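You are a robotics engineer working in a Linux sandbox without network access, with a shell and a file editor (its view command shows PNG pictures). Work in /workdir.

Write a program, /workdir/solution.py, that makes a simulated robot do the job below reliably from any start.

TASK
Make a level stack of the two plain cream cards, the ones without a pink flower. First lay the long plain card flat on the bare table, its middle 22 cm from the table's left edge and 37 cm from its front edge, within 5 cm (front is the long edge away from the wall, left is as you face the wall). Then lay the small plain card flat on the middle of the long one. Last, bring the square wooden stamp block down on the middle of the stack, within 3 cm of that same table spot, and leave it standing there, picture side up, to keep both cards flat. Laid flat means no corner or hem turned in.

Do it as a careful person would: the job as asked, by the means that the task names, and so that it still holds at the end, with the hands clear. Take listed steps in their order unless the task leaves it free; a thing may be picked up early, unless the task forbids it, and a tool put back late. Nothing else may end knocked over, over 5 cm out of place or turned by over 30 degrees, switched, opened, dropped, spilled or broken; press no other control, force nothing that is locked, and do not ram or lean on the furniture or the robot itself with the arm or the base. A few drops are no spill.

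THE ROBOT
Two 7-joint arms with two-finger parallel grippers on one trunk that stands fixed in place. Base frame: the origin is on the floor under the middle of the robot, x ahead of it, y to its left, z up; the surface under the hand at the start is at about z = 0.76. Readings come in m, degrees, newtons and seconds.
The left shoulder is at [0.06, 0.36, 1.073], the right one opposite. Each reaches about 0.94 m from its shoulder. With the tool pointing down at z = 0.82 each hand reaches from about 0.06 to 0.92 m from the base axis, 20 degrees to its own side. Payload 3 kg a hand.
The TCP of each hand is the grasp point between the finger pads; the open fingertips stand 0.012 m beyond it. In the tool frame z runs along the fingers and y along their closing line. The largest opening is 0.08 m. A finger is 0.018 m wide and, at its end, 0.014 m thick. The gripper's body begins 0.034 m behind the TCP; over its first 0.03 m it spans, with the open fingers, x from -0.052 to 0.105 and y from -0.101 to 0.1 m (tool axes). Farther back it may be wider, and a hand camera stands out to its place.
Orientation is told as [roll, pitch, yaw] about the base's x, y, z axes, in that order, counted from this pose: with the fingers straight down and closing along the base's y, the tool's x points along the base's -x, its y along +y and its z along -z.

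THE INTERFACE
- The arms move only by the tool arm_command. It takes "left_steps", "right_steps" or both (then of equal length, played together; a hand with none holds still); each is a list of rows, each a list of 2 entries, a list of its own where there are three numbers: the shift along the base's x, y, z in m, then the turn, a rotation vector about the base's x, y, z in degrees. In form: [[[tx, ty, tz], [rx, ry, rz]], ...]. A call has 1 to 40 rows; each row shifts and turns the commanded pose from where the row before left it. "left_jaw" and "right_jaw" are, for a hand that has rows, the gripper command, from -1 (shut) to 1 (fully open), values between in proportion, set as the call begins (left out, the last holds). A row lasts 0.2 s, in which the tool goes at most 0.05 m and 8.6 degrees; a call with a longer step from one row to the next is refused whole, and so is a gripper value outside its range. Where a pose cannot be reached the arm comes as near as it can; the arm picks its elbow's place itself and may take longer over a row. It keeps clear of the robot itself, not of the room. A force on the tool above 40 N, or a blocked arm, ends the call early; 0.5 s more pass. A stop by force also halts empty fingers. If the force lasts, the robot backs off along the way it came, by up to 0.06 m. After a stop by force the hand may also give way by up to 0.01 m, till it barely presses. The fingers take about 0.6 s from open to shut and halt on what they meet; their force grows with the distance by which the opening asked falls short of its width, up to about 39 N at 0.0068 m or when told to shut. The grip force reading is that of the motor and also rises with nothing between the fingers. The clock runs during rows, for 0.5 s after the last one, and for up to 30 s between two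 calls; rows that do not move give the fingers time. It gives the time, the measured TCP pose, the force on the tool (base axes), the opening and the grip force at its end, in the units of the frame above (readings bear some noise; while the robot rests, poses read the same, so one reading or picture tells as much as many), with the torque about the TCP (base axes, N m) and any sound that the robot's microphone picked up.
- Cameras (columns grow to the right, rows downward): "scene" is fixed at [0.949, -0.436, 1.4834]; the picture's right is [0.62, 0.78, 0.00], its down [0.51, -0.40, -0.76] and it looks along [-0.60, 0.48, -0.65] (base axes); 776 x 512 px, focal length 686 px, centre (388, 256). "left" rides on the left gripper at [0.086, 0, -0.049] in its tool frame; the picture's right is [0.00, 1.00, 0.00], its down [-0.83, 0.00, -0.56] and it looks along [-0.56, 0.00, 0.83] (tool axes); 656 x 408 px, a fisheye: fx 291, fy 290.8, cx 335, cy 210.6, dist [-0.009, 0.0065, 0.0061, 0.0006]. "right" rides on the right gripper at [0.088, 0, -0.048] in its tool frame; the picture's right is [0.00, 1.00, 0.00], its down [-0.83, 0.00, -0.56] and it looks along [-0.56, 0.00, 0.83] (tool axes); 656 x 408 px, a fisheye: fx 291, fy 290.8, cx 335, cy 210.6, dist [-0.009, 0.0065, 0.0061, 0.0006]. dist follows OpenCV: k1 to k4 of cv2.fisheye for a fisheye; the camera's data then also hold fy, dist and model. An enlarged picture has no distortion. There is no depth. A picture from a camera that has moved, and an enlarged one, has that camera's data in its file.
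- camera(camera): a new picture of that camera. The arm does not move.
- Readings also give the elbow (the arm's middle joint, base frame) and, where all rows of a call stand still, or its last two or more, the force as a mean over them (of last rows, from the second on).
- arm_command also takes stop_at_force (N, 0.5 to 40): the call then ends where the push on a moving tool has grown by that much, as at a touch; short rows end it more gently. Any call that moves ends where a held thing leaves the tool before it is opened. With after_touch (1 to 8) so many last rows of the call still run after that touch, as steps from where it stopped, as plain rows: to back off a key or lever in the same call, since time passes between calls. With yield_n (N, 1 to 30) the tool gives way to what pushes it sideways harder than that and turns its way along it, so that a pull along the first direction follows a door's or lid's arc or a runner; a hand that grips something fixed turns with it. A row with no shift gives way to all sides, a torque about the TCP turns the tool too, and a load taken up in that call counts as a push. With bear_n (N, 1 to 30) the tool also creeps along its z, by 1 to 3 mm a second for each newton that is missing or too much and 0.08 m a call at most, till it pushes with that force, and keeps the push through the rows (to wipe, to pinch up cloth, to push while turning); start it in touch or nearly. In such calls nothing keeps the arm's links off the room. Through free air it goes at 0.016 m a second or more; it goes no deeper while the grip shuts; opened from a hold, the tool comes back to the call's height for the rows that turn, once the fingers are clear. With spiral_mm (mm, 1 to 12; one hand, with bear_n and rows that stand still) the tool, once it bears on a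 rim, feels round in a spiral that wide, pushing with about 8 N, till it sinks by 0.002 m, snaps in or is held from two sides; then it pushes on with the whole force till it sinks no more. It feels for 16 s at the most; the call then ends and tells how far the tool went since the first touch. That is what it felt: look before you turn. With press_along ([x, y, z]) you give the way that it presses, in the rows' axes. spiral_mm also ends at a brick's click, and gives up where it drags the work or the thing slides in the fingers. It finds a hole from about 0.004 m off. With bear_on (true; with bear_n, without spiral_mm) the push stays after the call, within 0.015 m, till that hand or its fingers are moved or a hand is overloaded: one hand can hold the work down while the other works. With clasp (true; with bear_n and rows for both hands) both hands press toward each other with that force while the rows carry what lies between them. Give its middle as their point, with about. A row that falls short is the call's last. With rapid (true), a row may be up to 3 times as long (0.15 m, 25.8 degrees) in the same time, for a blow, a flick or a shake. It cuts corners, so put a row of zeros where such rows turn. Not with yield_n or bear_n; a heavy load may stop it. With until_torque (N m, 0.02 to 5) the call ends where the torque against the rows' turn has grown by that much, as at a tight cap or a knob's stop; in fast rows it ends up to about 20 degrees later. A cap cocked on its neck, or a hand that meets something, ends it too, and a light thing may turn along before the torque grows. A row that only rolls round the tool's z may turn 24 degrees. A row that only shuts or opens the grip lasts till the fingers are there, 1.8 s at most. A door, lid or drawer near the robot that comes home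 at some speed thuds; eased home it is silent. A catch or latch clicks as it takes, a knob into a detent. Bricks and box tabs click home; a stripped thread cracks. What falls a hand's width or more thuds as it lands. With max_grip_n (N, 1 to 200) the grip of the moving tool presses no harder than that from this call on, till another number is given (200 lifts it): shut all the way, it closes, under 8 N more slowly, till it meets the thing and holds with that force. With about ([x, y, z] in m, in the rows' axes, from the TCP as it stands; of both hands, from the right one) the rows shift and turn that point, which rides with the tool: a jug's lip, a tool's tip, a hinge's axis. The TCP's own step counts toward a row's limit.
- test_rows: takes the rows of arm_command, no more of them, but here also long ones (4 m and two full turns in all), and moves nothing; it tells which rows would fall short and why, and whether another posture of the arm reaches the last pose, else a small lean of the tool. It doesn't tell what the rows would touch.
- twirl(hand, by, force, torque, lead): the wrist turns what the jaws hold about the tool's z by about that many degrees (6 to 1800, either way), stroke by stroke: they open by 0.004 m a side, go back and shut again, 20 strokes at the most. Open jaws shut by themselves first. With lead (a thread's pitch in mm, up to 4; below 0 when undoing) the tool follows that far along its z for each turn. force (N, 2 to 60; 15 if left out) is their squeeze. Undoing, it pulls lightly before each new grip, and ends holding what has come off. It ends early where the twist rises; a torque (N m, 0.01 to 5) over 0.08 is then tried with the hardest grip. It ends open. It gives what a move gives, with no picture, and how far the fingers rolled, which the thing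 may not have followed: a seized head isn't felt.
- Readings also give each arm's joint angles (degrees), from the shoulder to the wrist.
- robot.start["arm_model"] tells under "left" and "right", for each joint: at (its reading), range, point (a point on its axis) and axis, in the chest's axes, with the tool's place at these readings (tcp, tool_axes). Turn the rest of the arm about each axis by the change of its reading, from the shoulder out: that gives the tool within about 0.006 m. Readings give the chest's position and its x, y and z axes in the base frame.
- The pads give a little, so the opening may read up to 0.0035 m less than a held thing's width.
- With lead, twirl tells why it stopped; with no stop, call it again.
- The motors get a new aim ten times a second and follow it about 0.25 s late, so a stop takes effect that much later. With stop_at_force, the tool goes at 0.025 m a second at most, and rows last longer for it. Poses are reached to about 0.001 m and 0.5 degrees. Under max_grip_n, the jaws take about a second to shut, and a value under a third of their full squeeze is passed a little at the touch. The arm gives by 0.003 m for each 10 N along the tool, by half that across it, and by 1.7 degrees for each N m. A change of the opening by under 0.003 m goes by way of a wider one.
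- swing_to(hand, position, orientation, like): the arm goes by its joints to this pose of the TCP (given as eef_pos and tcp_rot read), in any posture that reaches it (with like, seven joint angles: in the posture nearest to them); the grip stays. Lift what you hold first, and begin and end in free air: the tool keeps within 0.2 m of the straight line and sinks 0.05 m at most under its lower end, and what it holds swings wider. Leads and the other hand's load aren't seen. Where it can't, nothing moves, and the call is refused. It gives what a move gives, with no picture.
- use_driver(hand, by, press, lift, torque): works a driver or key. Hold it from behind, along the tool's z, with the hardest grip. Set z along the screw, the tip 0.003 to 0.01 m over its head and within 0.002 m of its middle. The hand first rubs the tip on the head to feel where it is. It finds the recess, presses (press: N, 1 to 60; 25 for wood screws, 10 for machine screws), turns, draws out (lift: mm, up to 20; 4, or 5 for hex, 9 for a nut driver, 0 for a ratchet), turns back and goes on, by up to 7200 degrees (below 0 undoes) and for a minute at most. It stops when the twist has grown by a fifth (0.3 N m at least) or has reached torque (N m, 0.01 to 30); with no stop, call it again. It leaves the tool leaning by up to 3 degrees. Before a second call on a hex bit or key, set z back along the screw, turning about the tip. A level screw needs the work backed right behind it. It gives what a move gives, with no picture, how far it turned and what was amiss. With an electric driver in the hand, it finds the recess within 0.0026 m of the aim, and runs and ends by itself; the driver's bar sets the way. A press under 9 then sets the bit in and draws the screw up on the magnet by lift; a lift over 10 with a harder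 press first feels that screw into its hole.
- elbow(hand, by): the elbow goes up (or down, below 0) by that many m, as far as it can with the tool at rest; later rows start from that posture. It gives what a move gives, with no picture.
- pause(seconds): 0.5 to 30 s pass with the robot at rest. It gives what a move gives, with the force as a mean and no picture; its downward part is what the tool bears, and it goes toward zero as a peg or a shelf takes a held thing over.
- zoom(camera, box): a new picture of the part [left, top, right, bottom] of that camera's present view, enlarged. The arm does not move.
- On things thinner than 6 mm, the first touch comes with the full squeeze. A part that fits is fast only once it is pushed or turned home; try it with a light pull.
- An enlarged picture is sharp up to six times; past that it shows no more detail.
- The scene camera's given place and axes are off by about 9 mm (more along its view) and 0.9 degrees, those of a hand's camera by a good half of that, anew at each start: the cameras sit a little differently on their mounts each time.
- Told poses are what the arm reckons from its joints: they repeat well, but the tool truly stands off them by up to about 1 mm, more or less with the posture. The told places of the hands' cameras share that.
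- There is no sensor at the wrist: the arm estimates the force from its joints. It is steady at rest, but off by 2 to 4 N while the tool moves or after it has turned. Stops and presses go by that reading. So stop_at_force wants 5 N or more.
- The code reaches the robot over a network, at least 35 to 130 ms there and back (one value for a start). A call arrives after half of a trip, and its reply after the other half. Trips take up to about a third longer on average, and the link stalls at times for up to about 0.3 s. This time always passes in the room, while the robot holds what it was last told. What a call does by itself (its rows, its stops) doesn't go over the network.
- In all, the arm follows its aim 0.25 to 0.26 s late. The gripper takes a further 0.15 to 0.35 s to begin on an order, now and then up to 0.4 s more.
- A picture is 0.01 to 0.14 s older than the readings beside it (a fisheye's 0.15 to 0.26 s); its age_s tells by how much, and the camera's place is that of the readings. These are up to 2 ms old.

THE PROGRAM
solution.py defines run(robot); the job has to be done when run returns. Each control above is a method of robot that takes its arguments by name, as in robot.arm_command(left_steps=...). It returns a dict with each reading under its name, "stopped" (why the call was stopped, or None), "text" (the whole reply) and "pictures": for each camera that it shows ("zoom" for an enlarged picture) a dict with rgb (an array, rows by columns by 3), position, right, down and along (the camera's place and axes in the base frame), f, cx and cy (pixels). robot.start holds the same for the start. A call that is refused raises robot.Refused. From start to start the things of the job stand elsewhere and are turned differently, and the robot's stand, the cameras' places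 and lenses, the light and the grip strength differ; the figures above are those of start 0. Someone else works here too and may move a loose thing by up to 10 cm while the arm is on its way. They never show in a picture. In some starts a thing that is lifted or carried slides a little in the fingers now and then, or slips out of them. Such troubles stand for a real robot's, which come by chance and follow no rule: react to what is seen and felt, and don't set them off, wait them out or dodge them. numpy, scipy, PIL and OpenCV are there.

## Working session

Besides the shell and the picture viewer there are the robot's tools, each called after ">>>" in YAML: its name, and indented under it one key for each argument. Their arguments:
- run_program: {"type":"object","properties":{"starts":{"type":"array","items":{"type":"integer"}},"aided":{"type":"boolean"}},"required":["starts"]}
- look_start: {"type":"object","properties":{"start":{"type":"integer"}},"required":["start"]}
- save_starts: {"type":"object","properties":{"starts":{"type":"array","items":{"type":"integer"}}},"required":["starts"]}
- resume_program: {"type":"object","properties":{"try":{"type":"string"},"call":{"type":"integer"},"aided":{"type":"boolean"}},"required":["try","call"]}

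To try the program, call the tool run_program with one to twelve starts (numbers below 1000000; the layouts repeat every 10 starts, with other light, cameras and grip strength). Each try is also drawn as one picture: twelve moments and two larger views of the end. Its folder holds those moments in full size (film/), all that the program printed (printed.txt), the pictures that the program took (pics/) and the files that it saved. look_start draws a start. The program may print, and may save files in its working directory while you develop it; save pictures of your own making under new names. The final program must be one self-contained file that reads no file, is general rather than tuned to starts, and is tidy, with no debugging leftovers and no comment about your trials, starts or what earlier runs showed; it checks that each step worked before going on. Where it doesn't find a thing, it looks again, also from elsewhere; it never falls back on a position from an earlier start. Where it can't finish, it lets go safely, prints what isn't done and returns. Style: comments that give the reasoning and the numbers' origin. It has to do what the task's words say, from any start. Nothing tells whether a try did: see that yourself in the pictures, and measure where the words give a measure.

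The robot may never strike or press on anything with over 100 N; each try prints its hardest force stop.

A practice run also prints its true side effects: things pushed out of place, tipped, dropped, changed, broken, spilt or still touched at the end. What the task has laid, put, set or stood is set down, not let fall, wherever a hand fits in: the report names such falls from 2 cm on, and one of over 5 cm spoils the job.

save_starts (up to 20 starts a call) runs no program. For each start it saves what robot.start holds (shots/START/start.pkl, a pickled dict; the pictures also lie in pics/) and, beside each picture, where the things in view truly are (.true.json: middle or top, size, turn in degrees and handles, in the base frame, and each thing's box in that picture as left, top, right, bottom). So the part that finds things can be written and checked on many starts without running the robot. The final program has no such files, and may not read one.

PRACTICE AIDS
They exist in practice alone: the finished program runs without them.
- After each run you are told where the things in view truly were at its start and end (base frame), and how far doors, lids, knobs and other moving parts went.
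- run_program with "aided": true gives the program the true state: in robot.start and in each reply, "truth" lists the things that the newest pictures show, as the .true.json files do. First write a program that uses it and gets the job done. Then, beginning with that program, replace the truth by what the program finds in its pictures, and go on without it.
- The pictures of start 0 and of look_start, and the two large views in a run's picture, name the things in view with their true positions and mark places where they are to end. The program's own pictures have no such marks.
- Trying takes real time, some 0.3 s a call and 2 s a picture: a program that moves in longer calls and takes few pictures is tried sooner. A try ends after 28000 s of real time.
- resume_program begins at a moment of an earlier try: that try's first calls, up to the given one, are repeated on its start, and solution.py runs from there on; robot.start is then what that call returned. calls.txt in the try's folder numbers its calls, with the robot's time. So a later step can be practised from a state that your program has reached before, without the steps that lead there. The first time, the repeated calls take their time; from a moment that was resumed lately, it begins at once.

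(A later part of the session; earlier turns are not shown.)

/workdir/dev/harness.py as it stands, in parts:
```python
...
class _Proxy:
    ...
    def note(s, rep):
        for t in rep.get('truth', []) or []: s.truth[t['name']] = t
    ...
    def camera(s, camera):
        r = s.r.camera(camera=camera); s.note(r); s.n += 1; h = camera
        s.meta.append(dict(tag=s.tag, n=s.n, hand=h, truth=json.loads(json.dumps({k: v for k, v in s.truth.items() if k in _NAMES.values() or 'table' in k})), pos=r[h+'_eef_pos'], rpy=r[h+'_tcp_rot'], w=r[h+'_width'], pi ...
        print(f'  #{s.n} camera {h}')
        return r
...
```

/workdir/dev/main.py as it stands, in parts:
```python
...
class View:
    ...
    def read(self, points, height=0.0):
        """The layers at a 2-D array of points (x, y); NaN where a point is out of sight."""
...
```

```bash
cd /workdir && wc -l dev/main.py dev/harness.py && cat dev/harness.py
```

```text
  708 dev/main.py
   59 dev/harness.py
  767 total


# ======== dev harness (aided logging) ========
import io, json, pickle, contextlib, traceback, time as _time
_run = run
_NAMES = {'long card': 'blank card', 'small card': 'paper offcut', 'stamp': 'rose rubber stamp'}
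class _Proxy:
    def __init__(s, robot):
        s.r = robot; s.start = robot.start; s.Refused = robot.Refused; s.truth = {}; s.meta = []; s.n = 0; s.note(robot.start); s.tag = ''
    def note(s, rep):
        for t in rep.get('truth', []) or []: s.truth[t['name']] = t
    def arm_command(s, **k):
        r = s.r.arm_command(**k); s.note(r); s.n += 1
        h = 'left' if 'left_steps' in k else 'right'
        print(f"  #{s.n} t={r['t']:.1f} {h[0]} n={len(k[h+'_steps'])} p={r[h+'_eef_pos']} r={r[h+'_tcp_rot']} F={r[h+'_contact_force']} w={r[h+'_width']} g={r[h+'_finger_force']} {str(r['stopped'] or '')[:95]}" + (' SHORT '+r['text'][:200] if 'short' in r['text'] else ''))
        return r
    def camera(s, camera):
        r = s.r.camera(camera=camera); s.note(r); s.n += 1; h = camera
        s.meta.append(dict(tag=s.tag, n=s.n, hand=h, truth=json.loads(json.dumps({k: v for k, v in s.truth.items() if k in _NAMES.values() or 'table' in k})), pos=r[h+'_eef_pos'], rpy=r[h+'_tcp_rot'], w=r[h+'_width'], pic=r['pictures'][h], mount=getattr(s.job, h).mount.copy()))
        print(f'  #{s.n} camera {h}')
        return r
    def tpose(s, name):
        t = s.truth.get(_NAMES[name])
        if t is None: return None
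        if 'own_corners' in t:
            c = np.array(t['own_corners']); e = c[2]-c[1]+c[3]-c[0]; return np.r_[c.mean(0)[:2], np.degrees(np.arctan2(e[1], e[0]))]
        return np.r_[t['centre'][:2], t['yaw']]
def run(robot):
    buf = io.StringIO(); P = _Proxy(robot); G = globals()
    last = {}
    m0, f0, fm0, ft0, init0 = G['match'], G['find'], G['fit_mount'], G['find_table'], Job.__init__
    def match_(*a, **k):
        r = m0(*a, **k); last['r'] = r; return r
    def find_(view, thing, middle, reach, *a, **k):
        r = f0(view, thing, middle, reach, *a, **k); p, sc = last['r']; t = P.tpose(thing.name)
        e = None if t is None else np.r_[(p[:2]-t[:2])*1000, wrapped(p[2]-t[2], thing.period)].round(1)
        near = t is not None and np.all(np.abs(t[:2]-np.asarray(middle)[:2]) < reach)
        if r is not None or near or sc > 0.6:
            print(f"      SEE {'ok' if r is not None else 'NO'} {thing.name} reach={np.max(reach)} s={sc:.2f} p={p.round(3)} err={e} {'BAD' if r is not None and e is not None and np.hypot(*e[:2]) > 15 else ''}{'MISS' if r is None and near else ''}")
        return r
    def fit_(s):
        r = fm0(s); print('      MOUNT', None if r is None else np.r_[r[:3]*1000, np.degrees(r[3:])].round(2), len(s)); return r
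    def ft_(v):
        r = ft0(v); p, sc = last['r']; g = P.truth.get('table left side')
        print('      TABLE', p.round(3), round(float(sc), 2), None if g is None else ((placed(SPOT, p)-g['top'][:2])*1000).round(1)); return r
    def init_(self, r): init0(self, r); P.job = self
    G.update(match=match_, find=find_, fit_mount=fit_, find_table=ft_); Job.__init__ = init_
    def traced(name):
        f = getattr(Job, name)
        def g(self, *a):
            P.tag = name; print('STEP', name, *a); return f(self, *a)
        setattr(Job, name, g)
    for n in ('calibrate', 'lay_long', 'lay_small', 'move_stamp', 'measure_table', 'withdraw'): traced(n)
    if 'scenario' in G: G['scenario'](P)
    with contextlib.redirect_stdout(buf):
        try: _run(P)
        except Exception: print(traceback.format_exc())
        print('TRUTH', {n: None if P.tpose(n) is None else P.tpose(n).round(3).tolist() for n in _NAMES}, P.truth.get('table left side', {}).get('top'))
    open('log.txt', 'w').write(buf.getvalue()); pickle.dump(P.meta, open('meta.pkl', 'wb'))
```

```bash
cd /workdir && sed -n 1,420p dev/main.py
```

```text
"""Stack the two plain cards at the given spot of the table and stand the stamp on them.

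The left hand does the job, guided by its own camera.  The long card is wider than the
gripper opens, so it is slid to the spot under the fingertips.  The small card is taken
very gently by its two long edges.  The right hand only fetches the stamp when it stands
beyond the left one's reach.  After every step the spot is looked at, and the next step
is the first one that the picture shows to be still open; so a slip, or a thing that
someone has moved, simply leads to that step being done again.

Lengths are in m and angles in degrees.  A pose is (x, y, yaw) in the base frame.
"""
from collections import namedtuple

import cv2
import numpy as np
from scipy.optimize import least_squares
from scipy.spatial.transform import Rotation

# From the task and the robot's data.
SPOT = (0.37, -0.22)      # from the table's front left corner: toward the wall, to the left
TABLE_Z = 0.76
TIP_LENGTH = 0.012        # the fingertips stand this far beyond the TCP
FULL_OPENING = 0.08
FULL_SQUEEZE = 200        # the value of max_grip_n that lifts the limit
TOUCH_FORCE = 5           # the least that the arm's force estimate tells from noise
SHOULDERS = {'left': (0.06, 0.36), 'right': (0.06, -0.36)}

# How far a thing may be off before its step is done again.  The task allows 0.05 for the
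# long card, but the stamp must end both on the stack's middle and within 0.03 of the spot.
# The small card has 0.014 of the long one to spare on either side.
LONG_SLACK, SMALL_SLACK, STAMP_SLACK, TURN_SLACK = 0.012, 0.009, 0.009, 10

# Heights of the TCP.
TOUCH_Z = TABLE_Z + TIP_LENGTH    # fingertips on the table
HOVER_Z = TABLE_Z + 0.12          # clear of all that lies about, and a whole card is in view
REST_Z = TABLE_Z + 0.24           # half of the table is in view, and the hand is below the lamp

# With the tool pointing down, an arm is stretched 0.8 from its shoulder and its elbow is
# folded to the stop at 0.3; work is kept well inside both.
NEAR_REACH, FAR_REACH = 0.36, 0.72

# Places to search from (hand, x, y): the table's near half first, then farther out.
VIEWPOINTS = (('left', 0.36, 0.25), ('left', 0.36, -0.03), ('left', 0.40, 0.40), ('left', 0.52, 0.15),
              ('right', 0.36, -0.25), ('right', 0.38, -0.48), ('right', 0.52, -0.35))
VIEW_LEAN = 20            # turns the camera, which looks 34 degrees ahead, nearly straight down


class Stuck(Exception):
    """The job cannot be carried on."""


# ---------------------------------------------------------------------------- geometry

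def turned(points, yaw):
    c, s = np.cos(np.radians(yaw)), np.sin(np.radians(yaw))
    return np.asarray(points, float) @ np.array([[c, s], [-s, c]])


def placed(points, pose):
    """Points given in a thing's own frame, in the base frame."""
    return pose[:2] + turned(points, pose[2])


def wrapped(angle, period):
    return (angle + period / 2) % period - period / 2


def apart(a, b):
    return float(np.hypot(a[0] - b[0], a[1] - b[1]))


def lattice(xs, ys):
    return np.dstack(np.meshgrid(xs, ys, indexing='ij'))


def corners(size):
    return lattice([-size[0] / 2, size[0] / 2], [-size[1] / 2, size[1] / 2]).reshape(-1, 2)


def outline(size):
    """Points along a rectangle's sides, 7 mm short of its corners, with their outward normals."""
    points, normals = [], []
    for axis, (normal, tangent) in enumerate((np.eye(2), np.eye(2)[::-1])):
        half = size[1 - axis] / 2 - 0.007
        for along in np.linspace(-half, half, int(np.clip(half / 0.005, 6, 14))):
            for sign in (-1, 1):
                points.append(sign * normal * size[axis] / 2 + along * tangent)
                normals.append(sign * normal)
    return np.array(points), np.array(normals)


def covers(thing, pose, points, margin=0.0):
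    """Which points lie on a thing at this pose, or within the margin around it."""
    return (np.abs(turned(points - pose[:2], -pose[2])) < np.array(thing.size) / 2 + margin).all(-1)


def clearance(point, shape, start, end):
    """How far a point lies outside the area that a shape sweeps between two poses."""
    swept = np.vstack([placed(shape, pose) for pose in np.linspace(start, end, 7)])
    hull = cv2.convexHull(swept.astype(np.float32))
    return -cv2.pointPolygonTest(hull, (float(point[0]), float(point[1])), True)


# ------------------------------------------------------------------------------ seeing

YELLOW, LIGHT, PINK, SHARP = range(4)


class View:
    """A picture of a hand's camera that can be read at points of a level plane.

    Its three layers are logarithms: of red and green over blue, of the brightness, and of
    red over green.  A step in them from one surface to the next is then the same under any
    light and colour cast, and shadows hardly show in the first.
    """

    def __init__(self, picture, tcp, attitude, opening, mount):
        self.lens, self.tcp, self.opening = picture, tcp, opening
        self.tool = attitude.as_matrix()
        self.eye = picture['position'] + self.tool @ mount[:3]
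        self.axes = Rotation.from_rotvec(self.tool @ mount[3:]).apply(
            [picture['right'], picture['down'], picture['along']])
        # The blur evens out the grain; the 3 keeps the ratios of black pixels finite.
        rgb = cv2.GaussianBlur(np.asarray(picture['rgb'], np.float32), (0, 0), 1.0) + 3
        red, green, blue = np.moveaxis(rgb, 2, 0)
        self.layers = np.log(np.dstack([(red + green) / 2 / blue, rgb.mean(2), red / green]))
        rows, columns = red.shape
        self.usual = np.median(self.layers[rows // 4:-rows // 4, columns // 4:-columns // 4], (0, 1))

    def rays(self, points, height=0.0):
        z = np.full(points.shape[:-1] + (1,), TABLE_Z + height)
        return np.concatenate([points, z], -1) - self.eye

    def read(self, points, height=0.0):
        """The layers at a 2-D array of points (x, y); NaN where a point is out of sight."""
        lens, rays = self.lens, self.rays(points, height)
        x, y, depth = np.moveaxis(rays @ self.axes.T, 2, 0)
        radius = np.hypot(x, y) + 1e-9
        angle = np.arctan2(radius, depth)
        bent = angle * (1 + sum(k * angle ** (2 * i + 2) for i, k in enumerate(lens['dist'])))
        u = (lens['cx'] + lens['f'] * bent * x / radius).astype(np.float32)
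        v = (lens['cy'] + lens['fy'] * bent * y / radius).astype(np.float32)
        values = cv2.remap(self.layers, u, v, cv2.INTER_LINEAR, borderValue=(np.nan,) * 3)
        # The fisheye's round picture ends a little beyond 61 degrees.
        values[(angle > np.radians(61)) | self.behind_hand(rays)] = np.nan
        return np.moveaxis(values, 2, 0)

    def behind_hand(self, rays):
        """Which rays pass the fingers' near face (tool x = 0.009) where the hand is.

        The fingers' far edges seem nearer together by a fifth, and the body seems to reach
        down to 0.018 behind the TCP; 5 mm are added for the error of the camera's mount.
        """
        eye, rays = (self.eye - self.tcp) @ self.tool, rays @ self.tool
        part = (eye[0] - 0.009) / np.maximum(-rays[..., 0], 1e-9)
        across, along = np.abs(eye[1] + part * rays[..., 1]), eye[2] + part * rays[..., 2]
        finger = (along < TIP_LENGTH + 0.005) & (across > 0.8 * self.opening / 2 - 0.005)
        return (part < 1) & (finger | (along < -0.018))


# Each test below gets the layers just inside and just outside a supposed edge, and asks for
# about half of the step that the real edge has.

def card_edge(inside, outside):
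    """Cream card is 0.10 yellower than the table and about as bright.

    The flower card lies on the cutting mat, which is darker by 0.5 or more, and so fails.
    """
    return ((inside[YELLOW] - outside[YELLOW] > 0.045)
            & (np.abs(inside[LIGHT] - outside[LIGHT]) < 0.3))


def small_edge(inside, outside):
    """On the long card the small one is no yellower, but a shade darker: 0.035 in SHARP."""
    return card_edge(inside, outside) | (outside[SHARP] - inside[SHARP] > 0.015)


def stamp_edge(inside, outside):
    """The wood is yellower than table and cards by 0.35 or more."""
    return inside[YELLOW] - outside[YELLOW] > 0.18


# Size and height as measured on the thing; the turn after which it looks the same; the test
# for its edge; how far to either side of the edge the test looks; and the share of the outline
# that must pass.  Two sides borrowed from something else give 0.5 to 0.6.  The small card needs
# more, as it can borrow them from the long one and the grain adds a few points.
Thing = namedtuple('Thing', 'name size height period edge band sure')
LONG = Thing('long card', (0.216, 0.089), 0.0, 180, card_edge, 0.006, 0.72)
SMALL = Thing('small card', (0.100, 0.060), 0.0, 180, small_edge, 0.004, 0.80)
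STAMP = Thing('stamp', (0.048, 0.048), 0.023, 90, stamp_edge, 0.004, 0.72)


def vote(chart, edge, shape, band, middle, reach, yaws, cell, least):
    """For a grid of poses, the share of the shape's visible points that pass the edge test.

    Where less than the least share of them is visible, those that are missing count as failed.
    """
    points, normals = shape
    rim = int((np.hypot(*points.T).max() + band) / cell) + 2
    nx, ny = (np.ones(2) * reach / cell).astype(int) + rim
    grid = middle[:2] + cell * lattice(np.arange(-nx, nx + 1), np.arange(-ny, ny + 1))
    layers = np.ascontiguousarray(chart(grid))
    grid = grid[rim:-rim, rim:-rim]

    def shifted(offset):
        i, j = rim + np.round(offset / cell).astype(int)
        return layers[:, i:i + grid.shape[0], j:j + grid.shape[1]]

    passed, seen = np.zeros((2, len(yaws)) + grid.shape[:2], np.float32)
    for k, yaw in enumerate(yaws):
        for point, normal in zip(turned(points, yaw), turned(normals, yaw)):
            inside, outside = shifted(point - band * normal), shifted(point + band * normal)
            passed[k] += edge(inside, outside)
            seen[k] += np.isfinite(inside[YELLOW] + outside[YELLOW])
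    return grid, passed / np.maximum(seen, least * len(points))


def match(chart, edge, shape, band, middle, reach, turn, least=0.85):
    """The pose, within reach of the middle and +-turn, where a shape fits best, and its score.

    All poses that are less than a band off fit equally well.  A coarse grid finds that
    plateau, and a grid of 1 mm finds its centre.
    """
    # A turn by this much moves the shape's farthest point by one band.
    stride = np.degrees(band / np.hypot(*shape[0].T).max())
    pose, yaws = np.asarray(middle, float), np.arange(-turn, turn, stride)
    for cell in (band / 2, 0.001):
        grid, scores = vote(chart, edge, shape, band, pose, reach, yaws, cell, least)
        k, i, j = np.nonzero(scores > scores.max() - 0.12)
        poses, weights = np.column_stack([grid[i, j], yaws[k]]), scores[k, i, j] - scores.max() + 0.12
        changes = poses - poses[weights.argmax()]
        near = (np.hypot(*changes[:, :2].T) < 3 * band) & (np.abs(changes[:, 2]) < 3 * stride)
        pose = np.average(poses[near], 0, weights[near])
        reach, yaws = 2 * band, pose[2] + np.linspace(-2 * stride, 2 * stride, 17)
    return pose, scores.max()


def find(view, thing, middle, reach, table, long_card=None, least=0.85):
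    """The thing's pose, if the view shows it within reach of the middle; else None."""
    def chart(grid):
        layers = view.read(grid, thing.height)
        if thing is STAMP:
            # Only where the block stands is there wood both at its top and at the wood's
            # foot, 4 mm up on the rubber.  So its sides drop out, however slanting the view.
            return np.minimum(layers, view.read(grid, 0.004))
        # The floor's planks, and the stamp where it stands on a card, count as out of sight.
        depth, side = np.moveaxis(turned(grid - table[:2], -table[2]), 2, 0)
        layers[:, (depth < 0) | (side > 0) | (layers[YELLOW] > view.usual[YELLOW] + 0.33)] = np.nan
        # SHARP is the brightness on the long card less its mean over some 6 mm around.  That
        # keeps the small card's edges and takes out shadows, which are soft.
        card = np.isfinite(layers[LIGHT]) & (long_card is not None and covers(LONG, long_card, grid, -0.002))
        light, sigma = np.where(card, layers[LIGHT], 0), 0.006 / apart(grid[0, 0], grid[0, 1])
        total, weight = (cv2.GaussianBlur(a.astype(np.float32), (0, 0), sigma) for a in (light, card))
        return np.vstack([layers, [np.where(card, light - total / (weight + 1e-6), np.nan)]])

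    pose, score = match(chart, thing.edge, outline(thing.size), thing.band, middle, reach,
                        thing.period / 2, least)
    return pose if score >= thing.sure else None


def has_flower(view, card, stamp):
    """Whether a long card has pink on it, other than the ink stains of the stamp."""
    points = placed(lattice(*(np.arange(-s / 2 + 0.004, s / 2, 0.005) for s in LONG.size)), card)
    pink = view.read(points)[PINK] > view.usual[PINK] + 0.5    # the ink has over 1
    if stamp is not None:
        pink &= ~covers(STAMP, stamp, points, 0.03)
    return pink.sum() >= 8    # 2 square cm, a quarter of the flower


def find_table(view):
    """The pose of the table's front left corner, its x toward the wall; None if not in view."""
    def edge(inside, outside):
        # Inside is the bright, grey top; outside the wooden floor, or the robot's black stand.
        top = (inside[YELLOW] < view.usual[YELLOW] + 0.07) & (inside[LIGHT] > view.usual[LIGHT] - 0.7)
        return top & ((outside[YELLOW] - inside[YELLOW] > 0.04) | (inside[LIGHT] - outside[LIGHT] > 0.4))

    # 0.45 of the front edge and 0.27 of the left one: longer than any card, and in one view.
    front, left = np.linspace((0, -0.01), (0, -0.45), 25), np.linspace((0.01, 0), (0.27, 0), 25)
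    shape = np.vstack([front, left]), np.repeat([(-1, 0), (0, 1)], 25, 0)
    pose, score = match(view.read, edge, shape, 0.006, view.eye + (-0.05, 0.12, 0), (0.15, 0.25), 20)
    return pose if score >= 0.72 else None


def clutter(view, point):
    """The share of a hand's breadth of table that is not seen to be bare, or flat card."""
    around = np.linspace(-0.05, 0.05, 9)
    yellow, light, _ = view.read(point[:2] + lattice(around, around)) - view.usual[:, None, None]
    return 1 - np.mean((-0.07 < yellow) & (yellow < 0.2) & (light > -0.4))


def edge_points(view, card):
    """Points on the long card's edges as exactly as the view shows them, and their normals."""
    points, normals = outline(LONG.size)
    offsets = np.linspace(-0.01, 0.01, 41)
    yellow = view.read(placed(points[:, None] + offsets[:, None] * normals[:, None], card))[YELLOW]
    clear = np.isfinite(yellow).all(1) & (np.abs(yellow[:, 0] - yellow[:, -1] - 0.11) < 0.07)
    fall = yellow[clear, :-4] - yellow[clear, 4:]
    weights = np.clip(fall - fall.max(1, keepdims=True) / 2, 0, None)
    shifts = weights @ offsets[2:-2] / weights.sum(1)
    return placed(points[clear] + shifts[:, None] * normals[clear], card), normals[clear]


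def fit_mount(sightings):
    """The camera's shift and turn on its mount (tool axes) from views of the long card.

    It is the one with which all views put the card's edges in the same place; None if there
    is no such one, as when the card was moved in between.
    """
    edges = [(view, *edge_points(view, card)) for view, card in sightings]

    def misfits(x):
        shift, turn, card = x[:3], x[3:6], np.r_[x[6:8], np.degrees(x[8])]
        # In units of what is to be expected: the mount's stated 5 mm and half a degree are
        # about 3 mm and 0.006 rad for each axis, and an edge is seen to 1 mm.
        parts = [shift / 0.003, turn / 0.006]
        for view, points, normals in edges:
            eye = view.eye + view.tool @ shift
            rays = Rotation.from_rotvec(view.tool @ turn).apply(view.rays(points))
            hits = eye[:2] + rays[:, :2] * (TABLE_Z - eye[2]) / rays[:, 2:]
            out = (turned(hits - card[:2], -card[2]) * normals).sum(1) - np.abs(normals) @ LONG.size / 2
            parts.append(out / 0.001)
        return np.concatenate(parts)

    card = sightings[-1][1]
    fit = least_squares(misfits, np.r_[np.zeros(6), card[:2], np.radians(card[2])],
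                        x_scale=0.003, loss='soft_l1')
    return fit.x[:6] if np.percentile(np.abs(fit.fun), 90) < 1.5 else None


# ------------------------------------------------------------------------------ moving

STILL = [[0, 0, 0], [0, 0, 0]]


class Arm:
    """One arm, with its gripper and camera.

    The tool is turned by a yaw about the vertical, and may lean about the fingers' closing
    line, so that they point back under the camera.
    """

    def __init__(self, robot, side):
        self.robot, self.side, self.shoulder = robot, side, SHOULDERS[side]
        self.readings = dict(robot.start)
        self.mount = np.zeros(6)
        self.held = None    # the range of openings at which the grip has its thing

    def reading(self, name):
        return self.readings[f'{self.side}_{name}']

    @property
    def position(self):
        return np.array(self.reading('eef_pos'))

    @property
    def attitude(self):
        return Rotation.from_euler('xyz', self.reading('tcp_rot'), degrees=True)

    @property
    def pose(self):
        return np.r_[self.position[:2], self.reading('tcp_rot')[2]]

    def look(self):
        reply = self.robot.camera(camera=self.side)
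        self.readings.update(reply)
        return View(reply['pictures'][self.side], self.position, self.attitude,
                    self.reading('width'), self.mount)

    def play(self, rows, opening=None, squeeze=FULL_SQUEEZE, **options):
        """Play rows, 40 to a call; False if they were stopped."""
        if opening is not None:
            options.update({f'{self.side}_jaw': 2 * opening / FULL_OPENING - 1, 'max_grip_n': squeeze})
        for first in range(0, len(rows), 40):
            reply = self.robot.arm_command(**{f'{self.side}_steps': rows[first:first + 40]}, **options)
            self.readings.update(reply)
            if reply['stopped']:
                return False
        return True

    def shift(self, by, step, turn=(0, 0, 0), turn_step=8, settle=0, **options):
        """Shift and turn the commanded pose in equal rows no longer than these steps."""
        count = int(max(np.linalg.norm(by) / step, np.linalg.norm(turn) / turn_step)) + 1
        row = [np.divide(by, count).tolist(), np.divide(turn, count).tolist()]
        return self.play([row] * count + [STILL] * settle, **options)

    def move(self, pose, z, lean=0, step=0.045, **options):
        """Go straight to a pose; False if the arm was stopped or fell short."""
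        target = np.r_[pose[:2], z]
        turn = Rotation.from_euler('xyz', (0, lean, pose[2]), degrees=True) * self.attitude.inv()
        return (self.shift(target - self.position, step, turn.as_rotvec(degrees=True), **options)
                and np.linalg.norm(target - self.position) < 0.004)

    def lift_to(self, z, step, **options):
        return self.shift((0, 0, z - self.position[2]), step, **options)

    def travel(self, pose, z, lean=0):
        """Go to a place in free air, first straight up if the fingers are among the things."""
        if self.position[2] < TOUCH_Z + 0.04:
            self.lift_to(TOUCH_Z + 0.05, 0.012)
        # The last, still row lets the arm come to rest before a picture, which is 0.26 s old.
        return self.move(pose, z, lean, opening=FULL_OPENING, settle=1)

    def rest(self):
        """Wait at the arm's own side, out of the other one's way."""
        self.travel((0.38, self.shoulder[1] * 1.65, 0), REST_Z, VIEW_LEAN)

    def feel_down(self, expected, step):
        """Sink till the fingers or their load touch, at about the expected height of the TCP.

        The stop takes 0.25 s to act, so only very short rows touch gently.  A stop well
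        above the expected height may be noise; it counts once the arm can sink no farther.
        """
        for _ in range(4):
            before = self.position[2]
            if self.lift_to(expected - 0.008, step, stop_at_force=TOUCH_FORCE):
                return False
            if self.position[2] < expected + 0.002 or before - self.position[2] < 0.001:
                return True
        return False
```

```bash
cd /workdir && sed -n 420,1000p dev/main.py
```

```text
    def touch(self, pose, opening):
        """Set the fingertips on the table, or on a card, without pressing."""
        return (self.move(pose, TOUCH_Z + 0.035, opening=opening)
                and self.move(pose, TOUCH_Z + 0.005, step=0.005, stop_at_force=2 * TOUCH_FORCE)
                and self.feel_down(TOUCH_Z, 0.0006) and self.position[2] < TOUCH_Z + 0.005)

    def grip(self, opening, squeeze, widths):
        """Close toward an opening; True if the fingers then hold a thing of these widths."""
        self.held = widths
        return self.play([STILL] * 6, opening, squeeze) and self.holds()

    def holds(self):
        # The grip force of empty fingers at rest reads 0.2 N at most.
        return (self.held is not None and self.held[0] < self.reading('width') < self.held[1]
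                and self.reading('finger_force') > 0.3)

    def carry(self, pose, height, lean=0):
        """Lift the held thing by this height and take it to a pose, unless it slips out."""
        z = self.position[2] + height
        self.lift_to(z, 0.004)
        for _ in range(3):
            if not self.holds() or self.move(pose, z, lean, step=0.02, turn_step=4):
                break
        return self.holds()

    def release(self):
        self.held = None
        self.play([STILL] * 4, FULL_OPENING)


# ----------------------------------------------------------------------------- the job

class Job:
    def __init__(self, robot):
        self.left, self.right = Arm(robot, 'left'), Arm(robot, 'right')
        self.active = None
        self.table = self.spot = None
        self.poses = {}        # where each thing was last seen
        self.overviews = []
        self.card_grips = 0

    def take(self, arm):
        """Go on with this arm; the other one makes room."""
        if self.active not in (None, arm):
            self.active.rest()
        self.active = arm
        return arm

    # Finding things

    def overview(self, side, x, y):
        arm = self.take(getattr(self, side))
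        arm.travel((x, y, 0), REST_Z, VIEW_LEAN)
        return arm.look()

    def see(self, view, thing, middle, reach, least=0.85):
        """Note the thing's pose if the view shows it."""
        pose = find(view, thing, np.asarray(middle), reach, self.table, self.poses.get(LONG), least)
        if pose is None or (thing is LONG and has_flower(view, pose, self.poses.get(STAMP))):
            return False
        self.poses[thing] = pose
        return True

    def scan(self, view):
        """Look all over an overview for the things whose place is not known."""
        for thing in (STAMP, LONG, SMALL):
            if thing not in self.poses:
                self.see(view, thing, view.tcp + (0.03, 0, 0), (0.2, 0.35))

    def where(self, thing):
        """The thing's pose; if that is not known, it is searched for from all viewpoints."""
        for viewpoint in VIEWPOINTS:
            if thing not in self.poses:
                self.scan(self.overview(*viewpoint))
        if thing not in self.poses:
            raise Stuck(f'the {thing.name} is nowhere to be seen')
        return self.poses[thing]

    def look_at(self, arm, place, lean=VIEW_LEAN):
        """Look closely at a place and note what lies within 0.13, past any move of 10 cm.

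        What was thought to be there but shows from neither of two sides is forgotten.
        """
        missing = [STAMP, LONG, SMALL]
        for aside, z in ((0, HOVER_Z), (-35 if place[2] > 0 else 35, HOVER_Z + 0.05)):
            self.take(arm).travel(place + (0, 0, aside), z, lean)
            view = arm.look()
            unseen = [thing for thing in missing if not self.see(view, thing, place, 0.13)]
            # A thing that is partly covered will do if it is just where it was thought to be.
            missing = [thing for thing in unseen
                       if thing in self.poses and apart(self.poses[thing], place) < 0.06
                       and not self.see(view, thing, self.poses[thing], 0.01, least=0.55)]
            if not missing:
                return
        for thing in missing:
            del self.poses[thing]

    def confirmed(self, thing, pose, within):
        """Whether the newest sight of a thing still agrees with this pose."""
        return (thing in self.poses and apart(self.poses[thing], pose) < within
                and abs(wrapped(self.poses[thing][2] - pose[2], thing.period)) < TURN_SLACK)

    def measure_table(self):
        for side, x, y in VIEWPOINTS:
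            if side == 'left':
                view = self.overview(side, x, y)
                self.table = find_table(view)
                if self.table is not None:
                    self.spot = np.r_[placed(SPOT, self.table), self.table[2]]
                    return view
        raise Stuck("the table's front left corner is nowhere to be seen")

    def calibrate(self):
        """Measure how the left camera sits: the small card leaves the fingers 8 mm a side."""
        arm = self.left
        for _ in range(3):
            sightings = []
            # Turning the hand tells a sideways error; height and lean tell the rest.
            for yaw, z, lean in ((60, HOVER_Z + 0.05, 0), (-60, HOVER_Z + 0.05, 0),
                                 (0, HOVER_Z + 0.05, 30), (0, HOVER_Z, 0)):
                place = np.r_[self.where(LONG)[:2], yaw]
                self.take(arm).travel(np.r_[placed((-0.02, 0), place), yaw], z, lean)
                view = arm.look()
                if self.see(view, LONG, place, 0.13):
                    sightings.append((view, self.poses[LONG]))
            if not sightings:
                del self.poses[LONG]
            mount = fit_mount(sightings) if len(sightings) >= 3 else None
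            if mount is not None:
                arm.mount = mount
                return
        print('The left camera could not be calibrated; its stated place is used.')

    # The steps.  Each gives up quietly when something is not as expected, and ends with a look.

    def room(self, point, thing):
        """How far a point is from all that a card, and the fingers on it, sweep on its way."""
        start = self.poses[thing]
        end = np.r_[self.spot[:2], start[2] + wrapped(self.spot[2] - start[2], 180)]
        fingers = (0.018, FULL_OPENING + 2 * 0.014)
        return min(clearance(point, corners(size), start, end) for size in (thing.size, fingers))

    def reach_card(self, thing, opening):
        """Bring the fingertips down at a card's middle, across it; True if it lies there."""
        arm, pose = self.left, self.poses[thing].copy()
        pose[2] = wrapped(pose[2], 180)
        # From 0.02 farther back the long card's near end is in view, too.
        self.look_at(arm, np.r_[placed((-0.02, 0), pose), pose[2]], lean=0)
        if not self.confirmed(thing, pose, 0.03):
            return False
        # The stamp's corners are 0.034 from its middle.
        if STAMP in self.poses and self.room(self.poses[STAMP], thing) < 0.038:
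            self.move_stamp(None)
            return False
        pose = self.poses[thing].copy()
        pose[2] = arm.pose[2] + wrapped(pose[2] - arm.pose[2], 180)
        if arm.touch(pose, opening) and self.see(arm.look(), thing, pose, 0.01, least=0.45):
            return True
        self.look_at(arm, pose)
        return False

    def lay_long(self):
        arm = self.left
        # At 0.05 the tips are well on the card, and far enough apart to steer it.
        if not self.reach_card(LONG, 0.05):
            return
        # 2 mm deeper, the arm's give makes about 6 N: the pads then drag the card along.
        turn = wrapped(self.spot[2] - arm.pose[2], 180)
        if arm.shift((0, 0, -0.002), 0.0003):
            arm.shift(np.r_[self.spot[:2] - arm.pose[:2], 0], 0.009, (0, 0, turn), turn_step=2)
        self.poses[LONG] = arm.pose
        self.look_at(arm, arm.pose)

    def lay_small(self):
        arm, target = self.left, self.poses[LONG].copy()
        if not self.reach_card(SMALL, 0.076):
            return
        # The fingers meet the edges at 0.062, and the card dents from about 2 N on.  So they
        # close with 1 N, and no farther than a little past that, in case they ride over an
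        # edge.  As a grip can leave the card narrower, each further one may go 3 mm farther.
        narrowest = max(0.058 - 0.003 * self.card_grips, 0.049)
        self.card_grips += 1
        floor = arm.position[2]
        target[2] = wrapped(target[2], 180)
        # Carried 12 mm high, it clears the long card and has no way to fall.  It is let go
        # 1.5 mm over the long card, which lies 1 mm high, so that the tips don't drag that.
        if arm.grip(narrowest, 1, (0.047, 0.064)) and arm.carry(target, 0.012):
            arm.lift_to(floor + 0.0025, 0.003)
        arm.release()
        self.poses[SMALL] = arm.pose
        self.look_at(arm, arm.pose)

    def stand_stamp(self):
        middle = (self.poses[LONG][:2] + self.poses[SMALL][:2]) / 2
        self.move_stamp(np.r_[middle, wrapped(self.poses[SMALL][2], 90)])

    def free_place(self, arm):
        """The nearest bare place for the stamp, out of the cards' way and in the left hand's reach."""
        def cost(point):
            reaches = [apart(point, a.shoulder) for a in (self.left, arm)]
            hindered = (min(reaches) < NEAR_REACH + 0.02 or max(reaches) > FAR_REACH - 0.04
                        or any(self.room(point, card) < 0.06 for card in (LONG, SMALL) if card in self.poses))
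            return hindered, min(clutter(view, point) for view in self.overviews) + apart(point, self.poses[STAMP])

        places = placed(lattice((0.08, 0.12, 0.16, 0.2), np.arange(-0.9, -0.08, 0.03)), self.table)
        return np.r_[min(places.reshape(-1, 2), key=cost), self.table[2]]

    def move_stamp(self, target):
        """Stand the stamp at the target; with none, or beyond the left hand, at a free place."""
        pose = self.poses[STAMP].copy()
        arm = self.left if apart(pose, self.left.shoulder) < FAR_REACH else self.right
        if target is None or arm is self.right:
            target = self.free_place(arm)
        # Close to the shoulder the fingers point back at it, which keeps the wrist out.  The
        # lean is about their closing line, so the block stays level between them.
        nearest = min(apart(point, arm.shoulder) for point in np.linspace(pose, target, 20))
        lean = np.clip(250 * (NEAR_REACH - nearest), 0, 35)
        heading = np.degrees(np.arctan2(*(pose[:2] - arm.shoulder)[::-1])) if lean else 0
        pose[2] = heading + wrapped(pose[2] - heading, 90)
        self.look_at(arm, pose, lean)
        if not self.confirmed(STAMP, pose, 0.03):
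            return
        pose = np.r_[self.poses[STAMP][:2], pose[2] + wrapped(self.poses[STAMP][2] - pose[2], 90)]
        # The tips go to 5 mm over the table (leaning, a corner of theirs dips a little).  They
        # wait just over the block for a last look, and stop if they land on it all the same.
        z = TOUCH_Z + 0.005 + 0.005 * np.sin(np.radians(lean))
        if (arm.move(pose, z + 0.03, lean, settle=1)
                and self.see(arm.look(), STAMP, pose, 0.01, least=0.6) and self.confirmed(STAMP, pose, 0.008)
                and arm.move(pose, z, lean, step=0.005, stop_at_force=2 * TOUCH_FORCE)):
            # The fingers cover 18 mm of the block.  Lifted by 19 mm, it clears the cards however
            # far it slides down in them, and would fall less than 2 cm.
            if arm.grip(0, FULL_SQUEEZE, (0.044, 0.051)) and arm.carry(target, 0.019, lean):
                arm.feel_down(z + 0.001, 0.001)
            arm.release()
            self.poses[STAMP] = arm.pose
        self.look_at(arm, arm.pose, max(lean, VIEW_LEAN))

    def open_step(self):
        """The first step that the things' last seen places show to be open; None if none is."""
        long_card = self.where(LONG)
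        if apart(long_card, self.spot) > LONG_SLACK:
            return self.lay_long
        small_card = self.where(SMALL)
        if not self.confirmed(SMALL, long_card, SMALL_SLACK):
            return self.lay_small
        if apart(self.where(STAMP), (long_card + small_card) / 2) > STAMP_SLACK:
            return self.stand_stamp
        return None

    def do(self):
        self.overviews = [self.overview('right', 0.36, -0.25), self.measure_table()]
        for view in self.overviews:
            self.scan(view)
        self.calibrate()
        self.measure_table()
        # Four steps do the job; the rest is for those that have to be done again.
        for _ in range(20):
            step = self.open_step()
            if step is None:
                return
            step()
        raise Stuck('it does not come right, however often it is done again')

    def undone(self):
        """The parts of the job that have not been seen done."""
        goals = ((LONG, self.spot, 0.05, 'the long card at its spot'),
                 (SMALL, self.poses.get(LONG), 0.02, 'the small card on its middle'),
                 (STAMP, self.spot, 0.03, 'the stamp on the stack'))
        return [text for thing, goal, within, text in goals
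                if thing not in self.poses or goal is None or apart(self.poses[thing], goal) > within]

    def withdraw(self):
        """Set down whatever is still held, and take the hand away."""
        arm = self.active
        if arm.holds():
            arm.feel_down(TOUCH_Z, 0.001)
            arm.release()
        arm.rest()


def run(robot):
    job = Job(robot)
    try:
        job.do()
        print('Done: both cards are stacked at the spot, and the stamp stands on them.')
    except (Stuck, robot.Refused) as trouble:
        print(f'Stopped: {trouble}. Not done: {"; ".join(job.undone()) or "the last evening out"}.')
    job.withdraw()
```

```bash
cd /workdir && python - <<'E'
s=open('dev/harness.py').read()
s=s.replace("pos=r[h+'_eef_pos'], rpy=r[h+'_tcp_rot'], w=r[h+'_width'],","pos=R[h+'_eef_pos'], rpy=R[h+'_tcp_rot'], w=R[h+'_width'],")
s=s.replace("r = s.r.camera(camera=camera); s.note(r); s.n += 1; h = camera","r = s.r.camera(camera=camera); s.note(r); s.n += 1; h = camera; R = getattr(s.job, h).readings")
open('dev/harness.py','w').write(s)
E
cat dev/main.py dev/harness.py > solution.py
```

```text
(no output)
```

>>> run_program:
  starts: [10,19]
  aided: true

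```text
start 10: the program ran to its end; ended at 128 s after 69 calls; force stops 0; side effects: none; picture: runs/016_start10/film.png
truly, at the start (base frame, m): blank card middle [0.37, 0.03, 0.76], its own corners [[0.261, 0.07, 0.76], [0.264, -0.018, 0.76], [0.479, -0.011, 0.76], [0.476, 0.078, 0.76]], 100% lying open; table left side top [0.58, 0.18, 0.76], turned -90.0 degrees; paper offcut middle [0.35, -0.13, 0.76], its own corners [[0.304, -0.094, 0.76], [0.297, -0.154, 0.76], [0.396, -0.166, 0.76], [0.403, -0.106, 0.76]], 100% lying open; rose rubber stamp middle [0.283, -0.388, 0.771], turned 108.0 degrees; porcelain palette middle [0.679, -0.266, 0.771], turned -55.0 degrees; cutting mat middle [0.701, -0.35, 0.761], turned -90.0 degrees; stamped flower card middle [0.643, -0.422, 0.763], its own corners [[0.535, -0.378, 0.763], [0.536, -0.467, 0.763], [0.752, -0.465, 0.763], [0.751, -0.377, 0.763]], 100% lying open; pink ink pad lid middle [0.762, 0.145, 0.774], turned -87.0 degrees; green ink pad lid middle [0.762, 0.24, 0.774], turned -94.0 degrees; pink ink pad middle [0.762, 0.145, 0.767], turned -87.0 degrees; green ink pad middle [0.762, 0.24, 0.767], turned -94.0 degrees; blue ink pad lid middle [0.762, 0.335, 0.774], turned -88.0 degrees; blue ink pad middle [0.762, 0.335, 0.767], turned -88.0 degrees; water brush head middle [0.718, -0.471, 0.77], turned -178.0 degrees
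truly, at the end (base frame, m): blank card middle [0.582, 0.177, 0.76], its own corners [[0.475, 0.223, 0.76], [0.473, 0.134, 0.76], [0.689, 0.131, 0.76], [0.691, 0.219, 0.76]], 100% lying open; table left side top [0.58, 0.18, 0.76], turned -90.0 degrees; paper offcut middle [0.581, 0.176, 0.761], its own corners [[0.532, 0.207, 0.761], [0.53, 0.147, 0.761], [0.63, 0.145, 0.761], [0.632, 0.205, 0.761]], 100% lying open; rose rubber stamp middle [0.579, 0.178, 0.773], turned 90.0 degrees; stamped flower card middle [0.643, -0.422, 0.763], its own corners [[0.535, -0.378, 0.763], [0.536, -0.467, 0.763], [0.752, -0.465, 0.763], [0.751, -0.377, 0.763]], 100% lying open; water brush middle [0.721, -0.541, 0.77], turned -178.0 degrees; water brush head middle [0.718, -0.471, 0.77], turned -178.0 degrees

start 19: the program ran to its end; ended at 100 s after 61 calls; force stops 0; side effects: none; picture: runs/016_start19/film.png
truly, at the start (base frame, m): blank card middle [0.37, 0.03, 0.76], its own corners [[0.261, 0.07, 0.76], [0.264, -0.018, 0.76], [0.479, -0.011, 0.76], [0.476, 0.078, 0.76]], 100% lying open; table left side top [0.58, 0.18, 0.76], turned -90.0 degrees; paper offcut middle [0.35, -0.13, 0.76], its own corners [[0.304, -0.094, 0.76], [0.297, -0.154, 0.76], [0.396, -0.166, 0.76], [0.403, -0.106, 0.76]], 100% lying open; rose rubber stamp middle [0.389, -0.207, 0.771], turned -15.0 degrees; green ink pad lid middle [0.762, 0.24, 0.774], turned -94.0 degrees; white lamp head middle [0.796, 0.034, 1.188], turned to -0.0 degrees (shut 0.0, open 35.0); green ink pad middle [0.762, 0.24, 0.767], turned -94.0 degrees; blue ink pad lid middle [0.762, 0.335, 0.774], turned -88.0 degrees; pink ink pad lid middle [0.762, 0.145, 0.774], turned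 -87.0 degrees; porcelain palette middle [0.679, -0.266, 0.771], turned -55.0 degrees; blue ink pad middle [0.762, 0.335, 0.767], turned -88.0 degrees; pink ink pad middle [0.762, 0.145, 0.767], turned -87.0 degrees; cutting mat middle [0.701, -0.35, 0.761], turned -90.0 degrees; stamped flower card middle [0.643, -0.422, 0.763], its own corners [[0.535, -0.378, 0.763], [0.536, -0.467, 0.763], [0.752, -0.465, 0.763], [0.751, -0.377, 0.763]], 100% lying open
truly, at the end (base frame, m): blank card middle [0.582, 0.179, 0.76], its own corners [[0.475, 0.224, 0.76], [0.474, 0.136, 0.76], [0.69, 0.134, 0.76], [0.691, 0.223, 0.76]], 100% lying open; table left side top [0.58, 0.18, 0.76], turned -90.0 degrees; paper offcut middle [0.58, 0.178, 0.761], its own corners [[0.53, 0.208, 0.761], [0.531, 0.148, 0.761], [0.63, 0.148, 0.761], [0.63, 0.208, 0.761]], 100% lying open; rose rubber stamp middle [0.581, 0.18, 0.773], turned 1.0 degrees; stamped flower card middle [0.643, -0.422, 0.763], its own corners [[0.535, -0.378, 0.763], [0.536, -0.467, 0.763], [0.752, -0.465, 0.763], [0.751, -0.377, 0.763]], 100% lying open; water brush middle [0.721, -0.541, 0.77], turned -178.0 degrees; water brush head middle [0.718, -0.471, 0.77], turned -178.0 degrees
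truly, parts that move: white lamp head turns from 0 (shut) to 35 (open) degrees: -0 at the start, -0 to -0 on the way, -0 at the end
```

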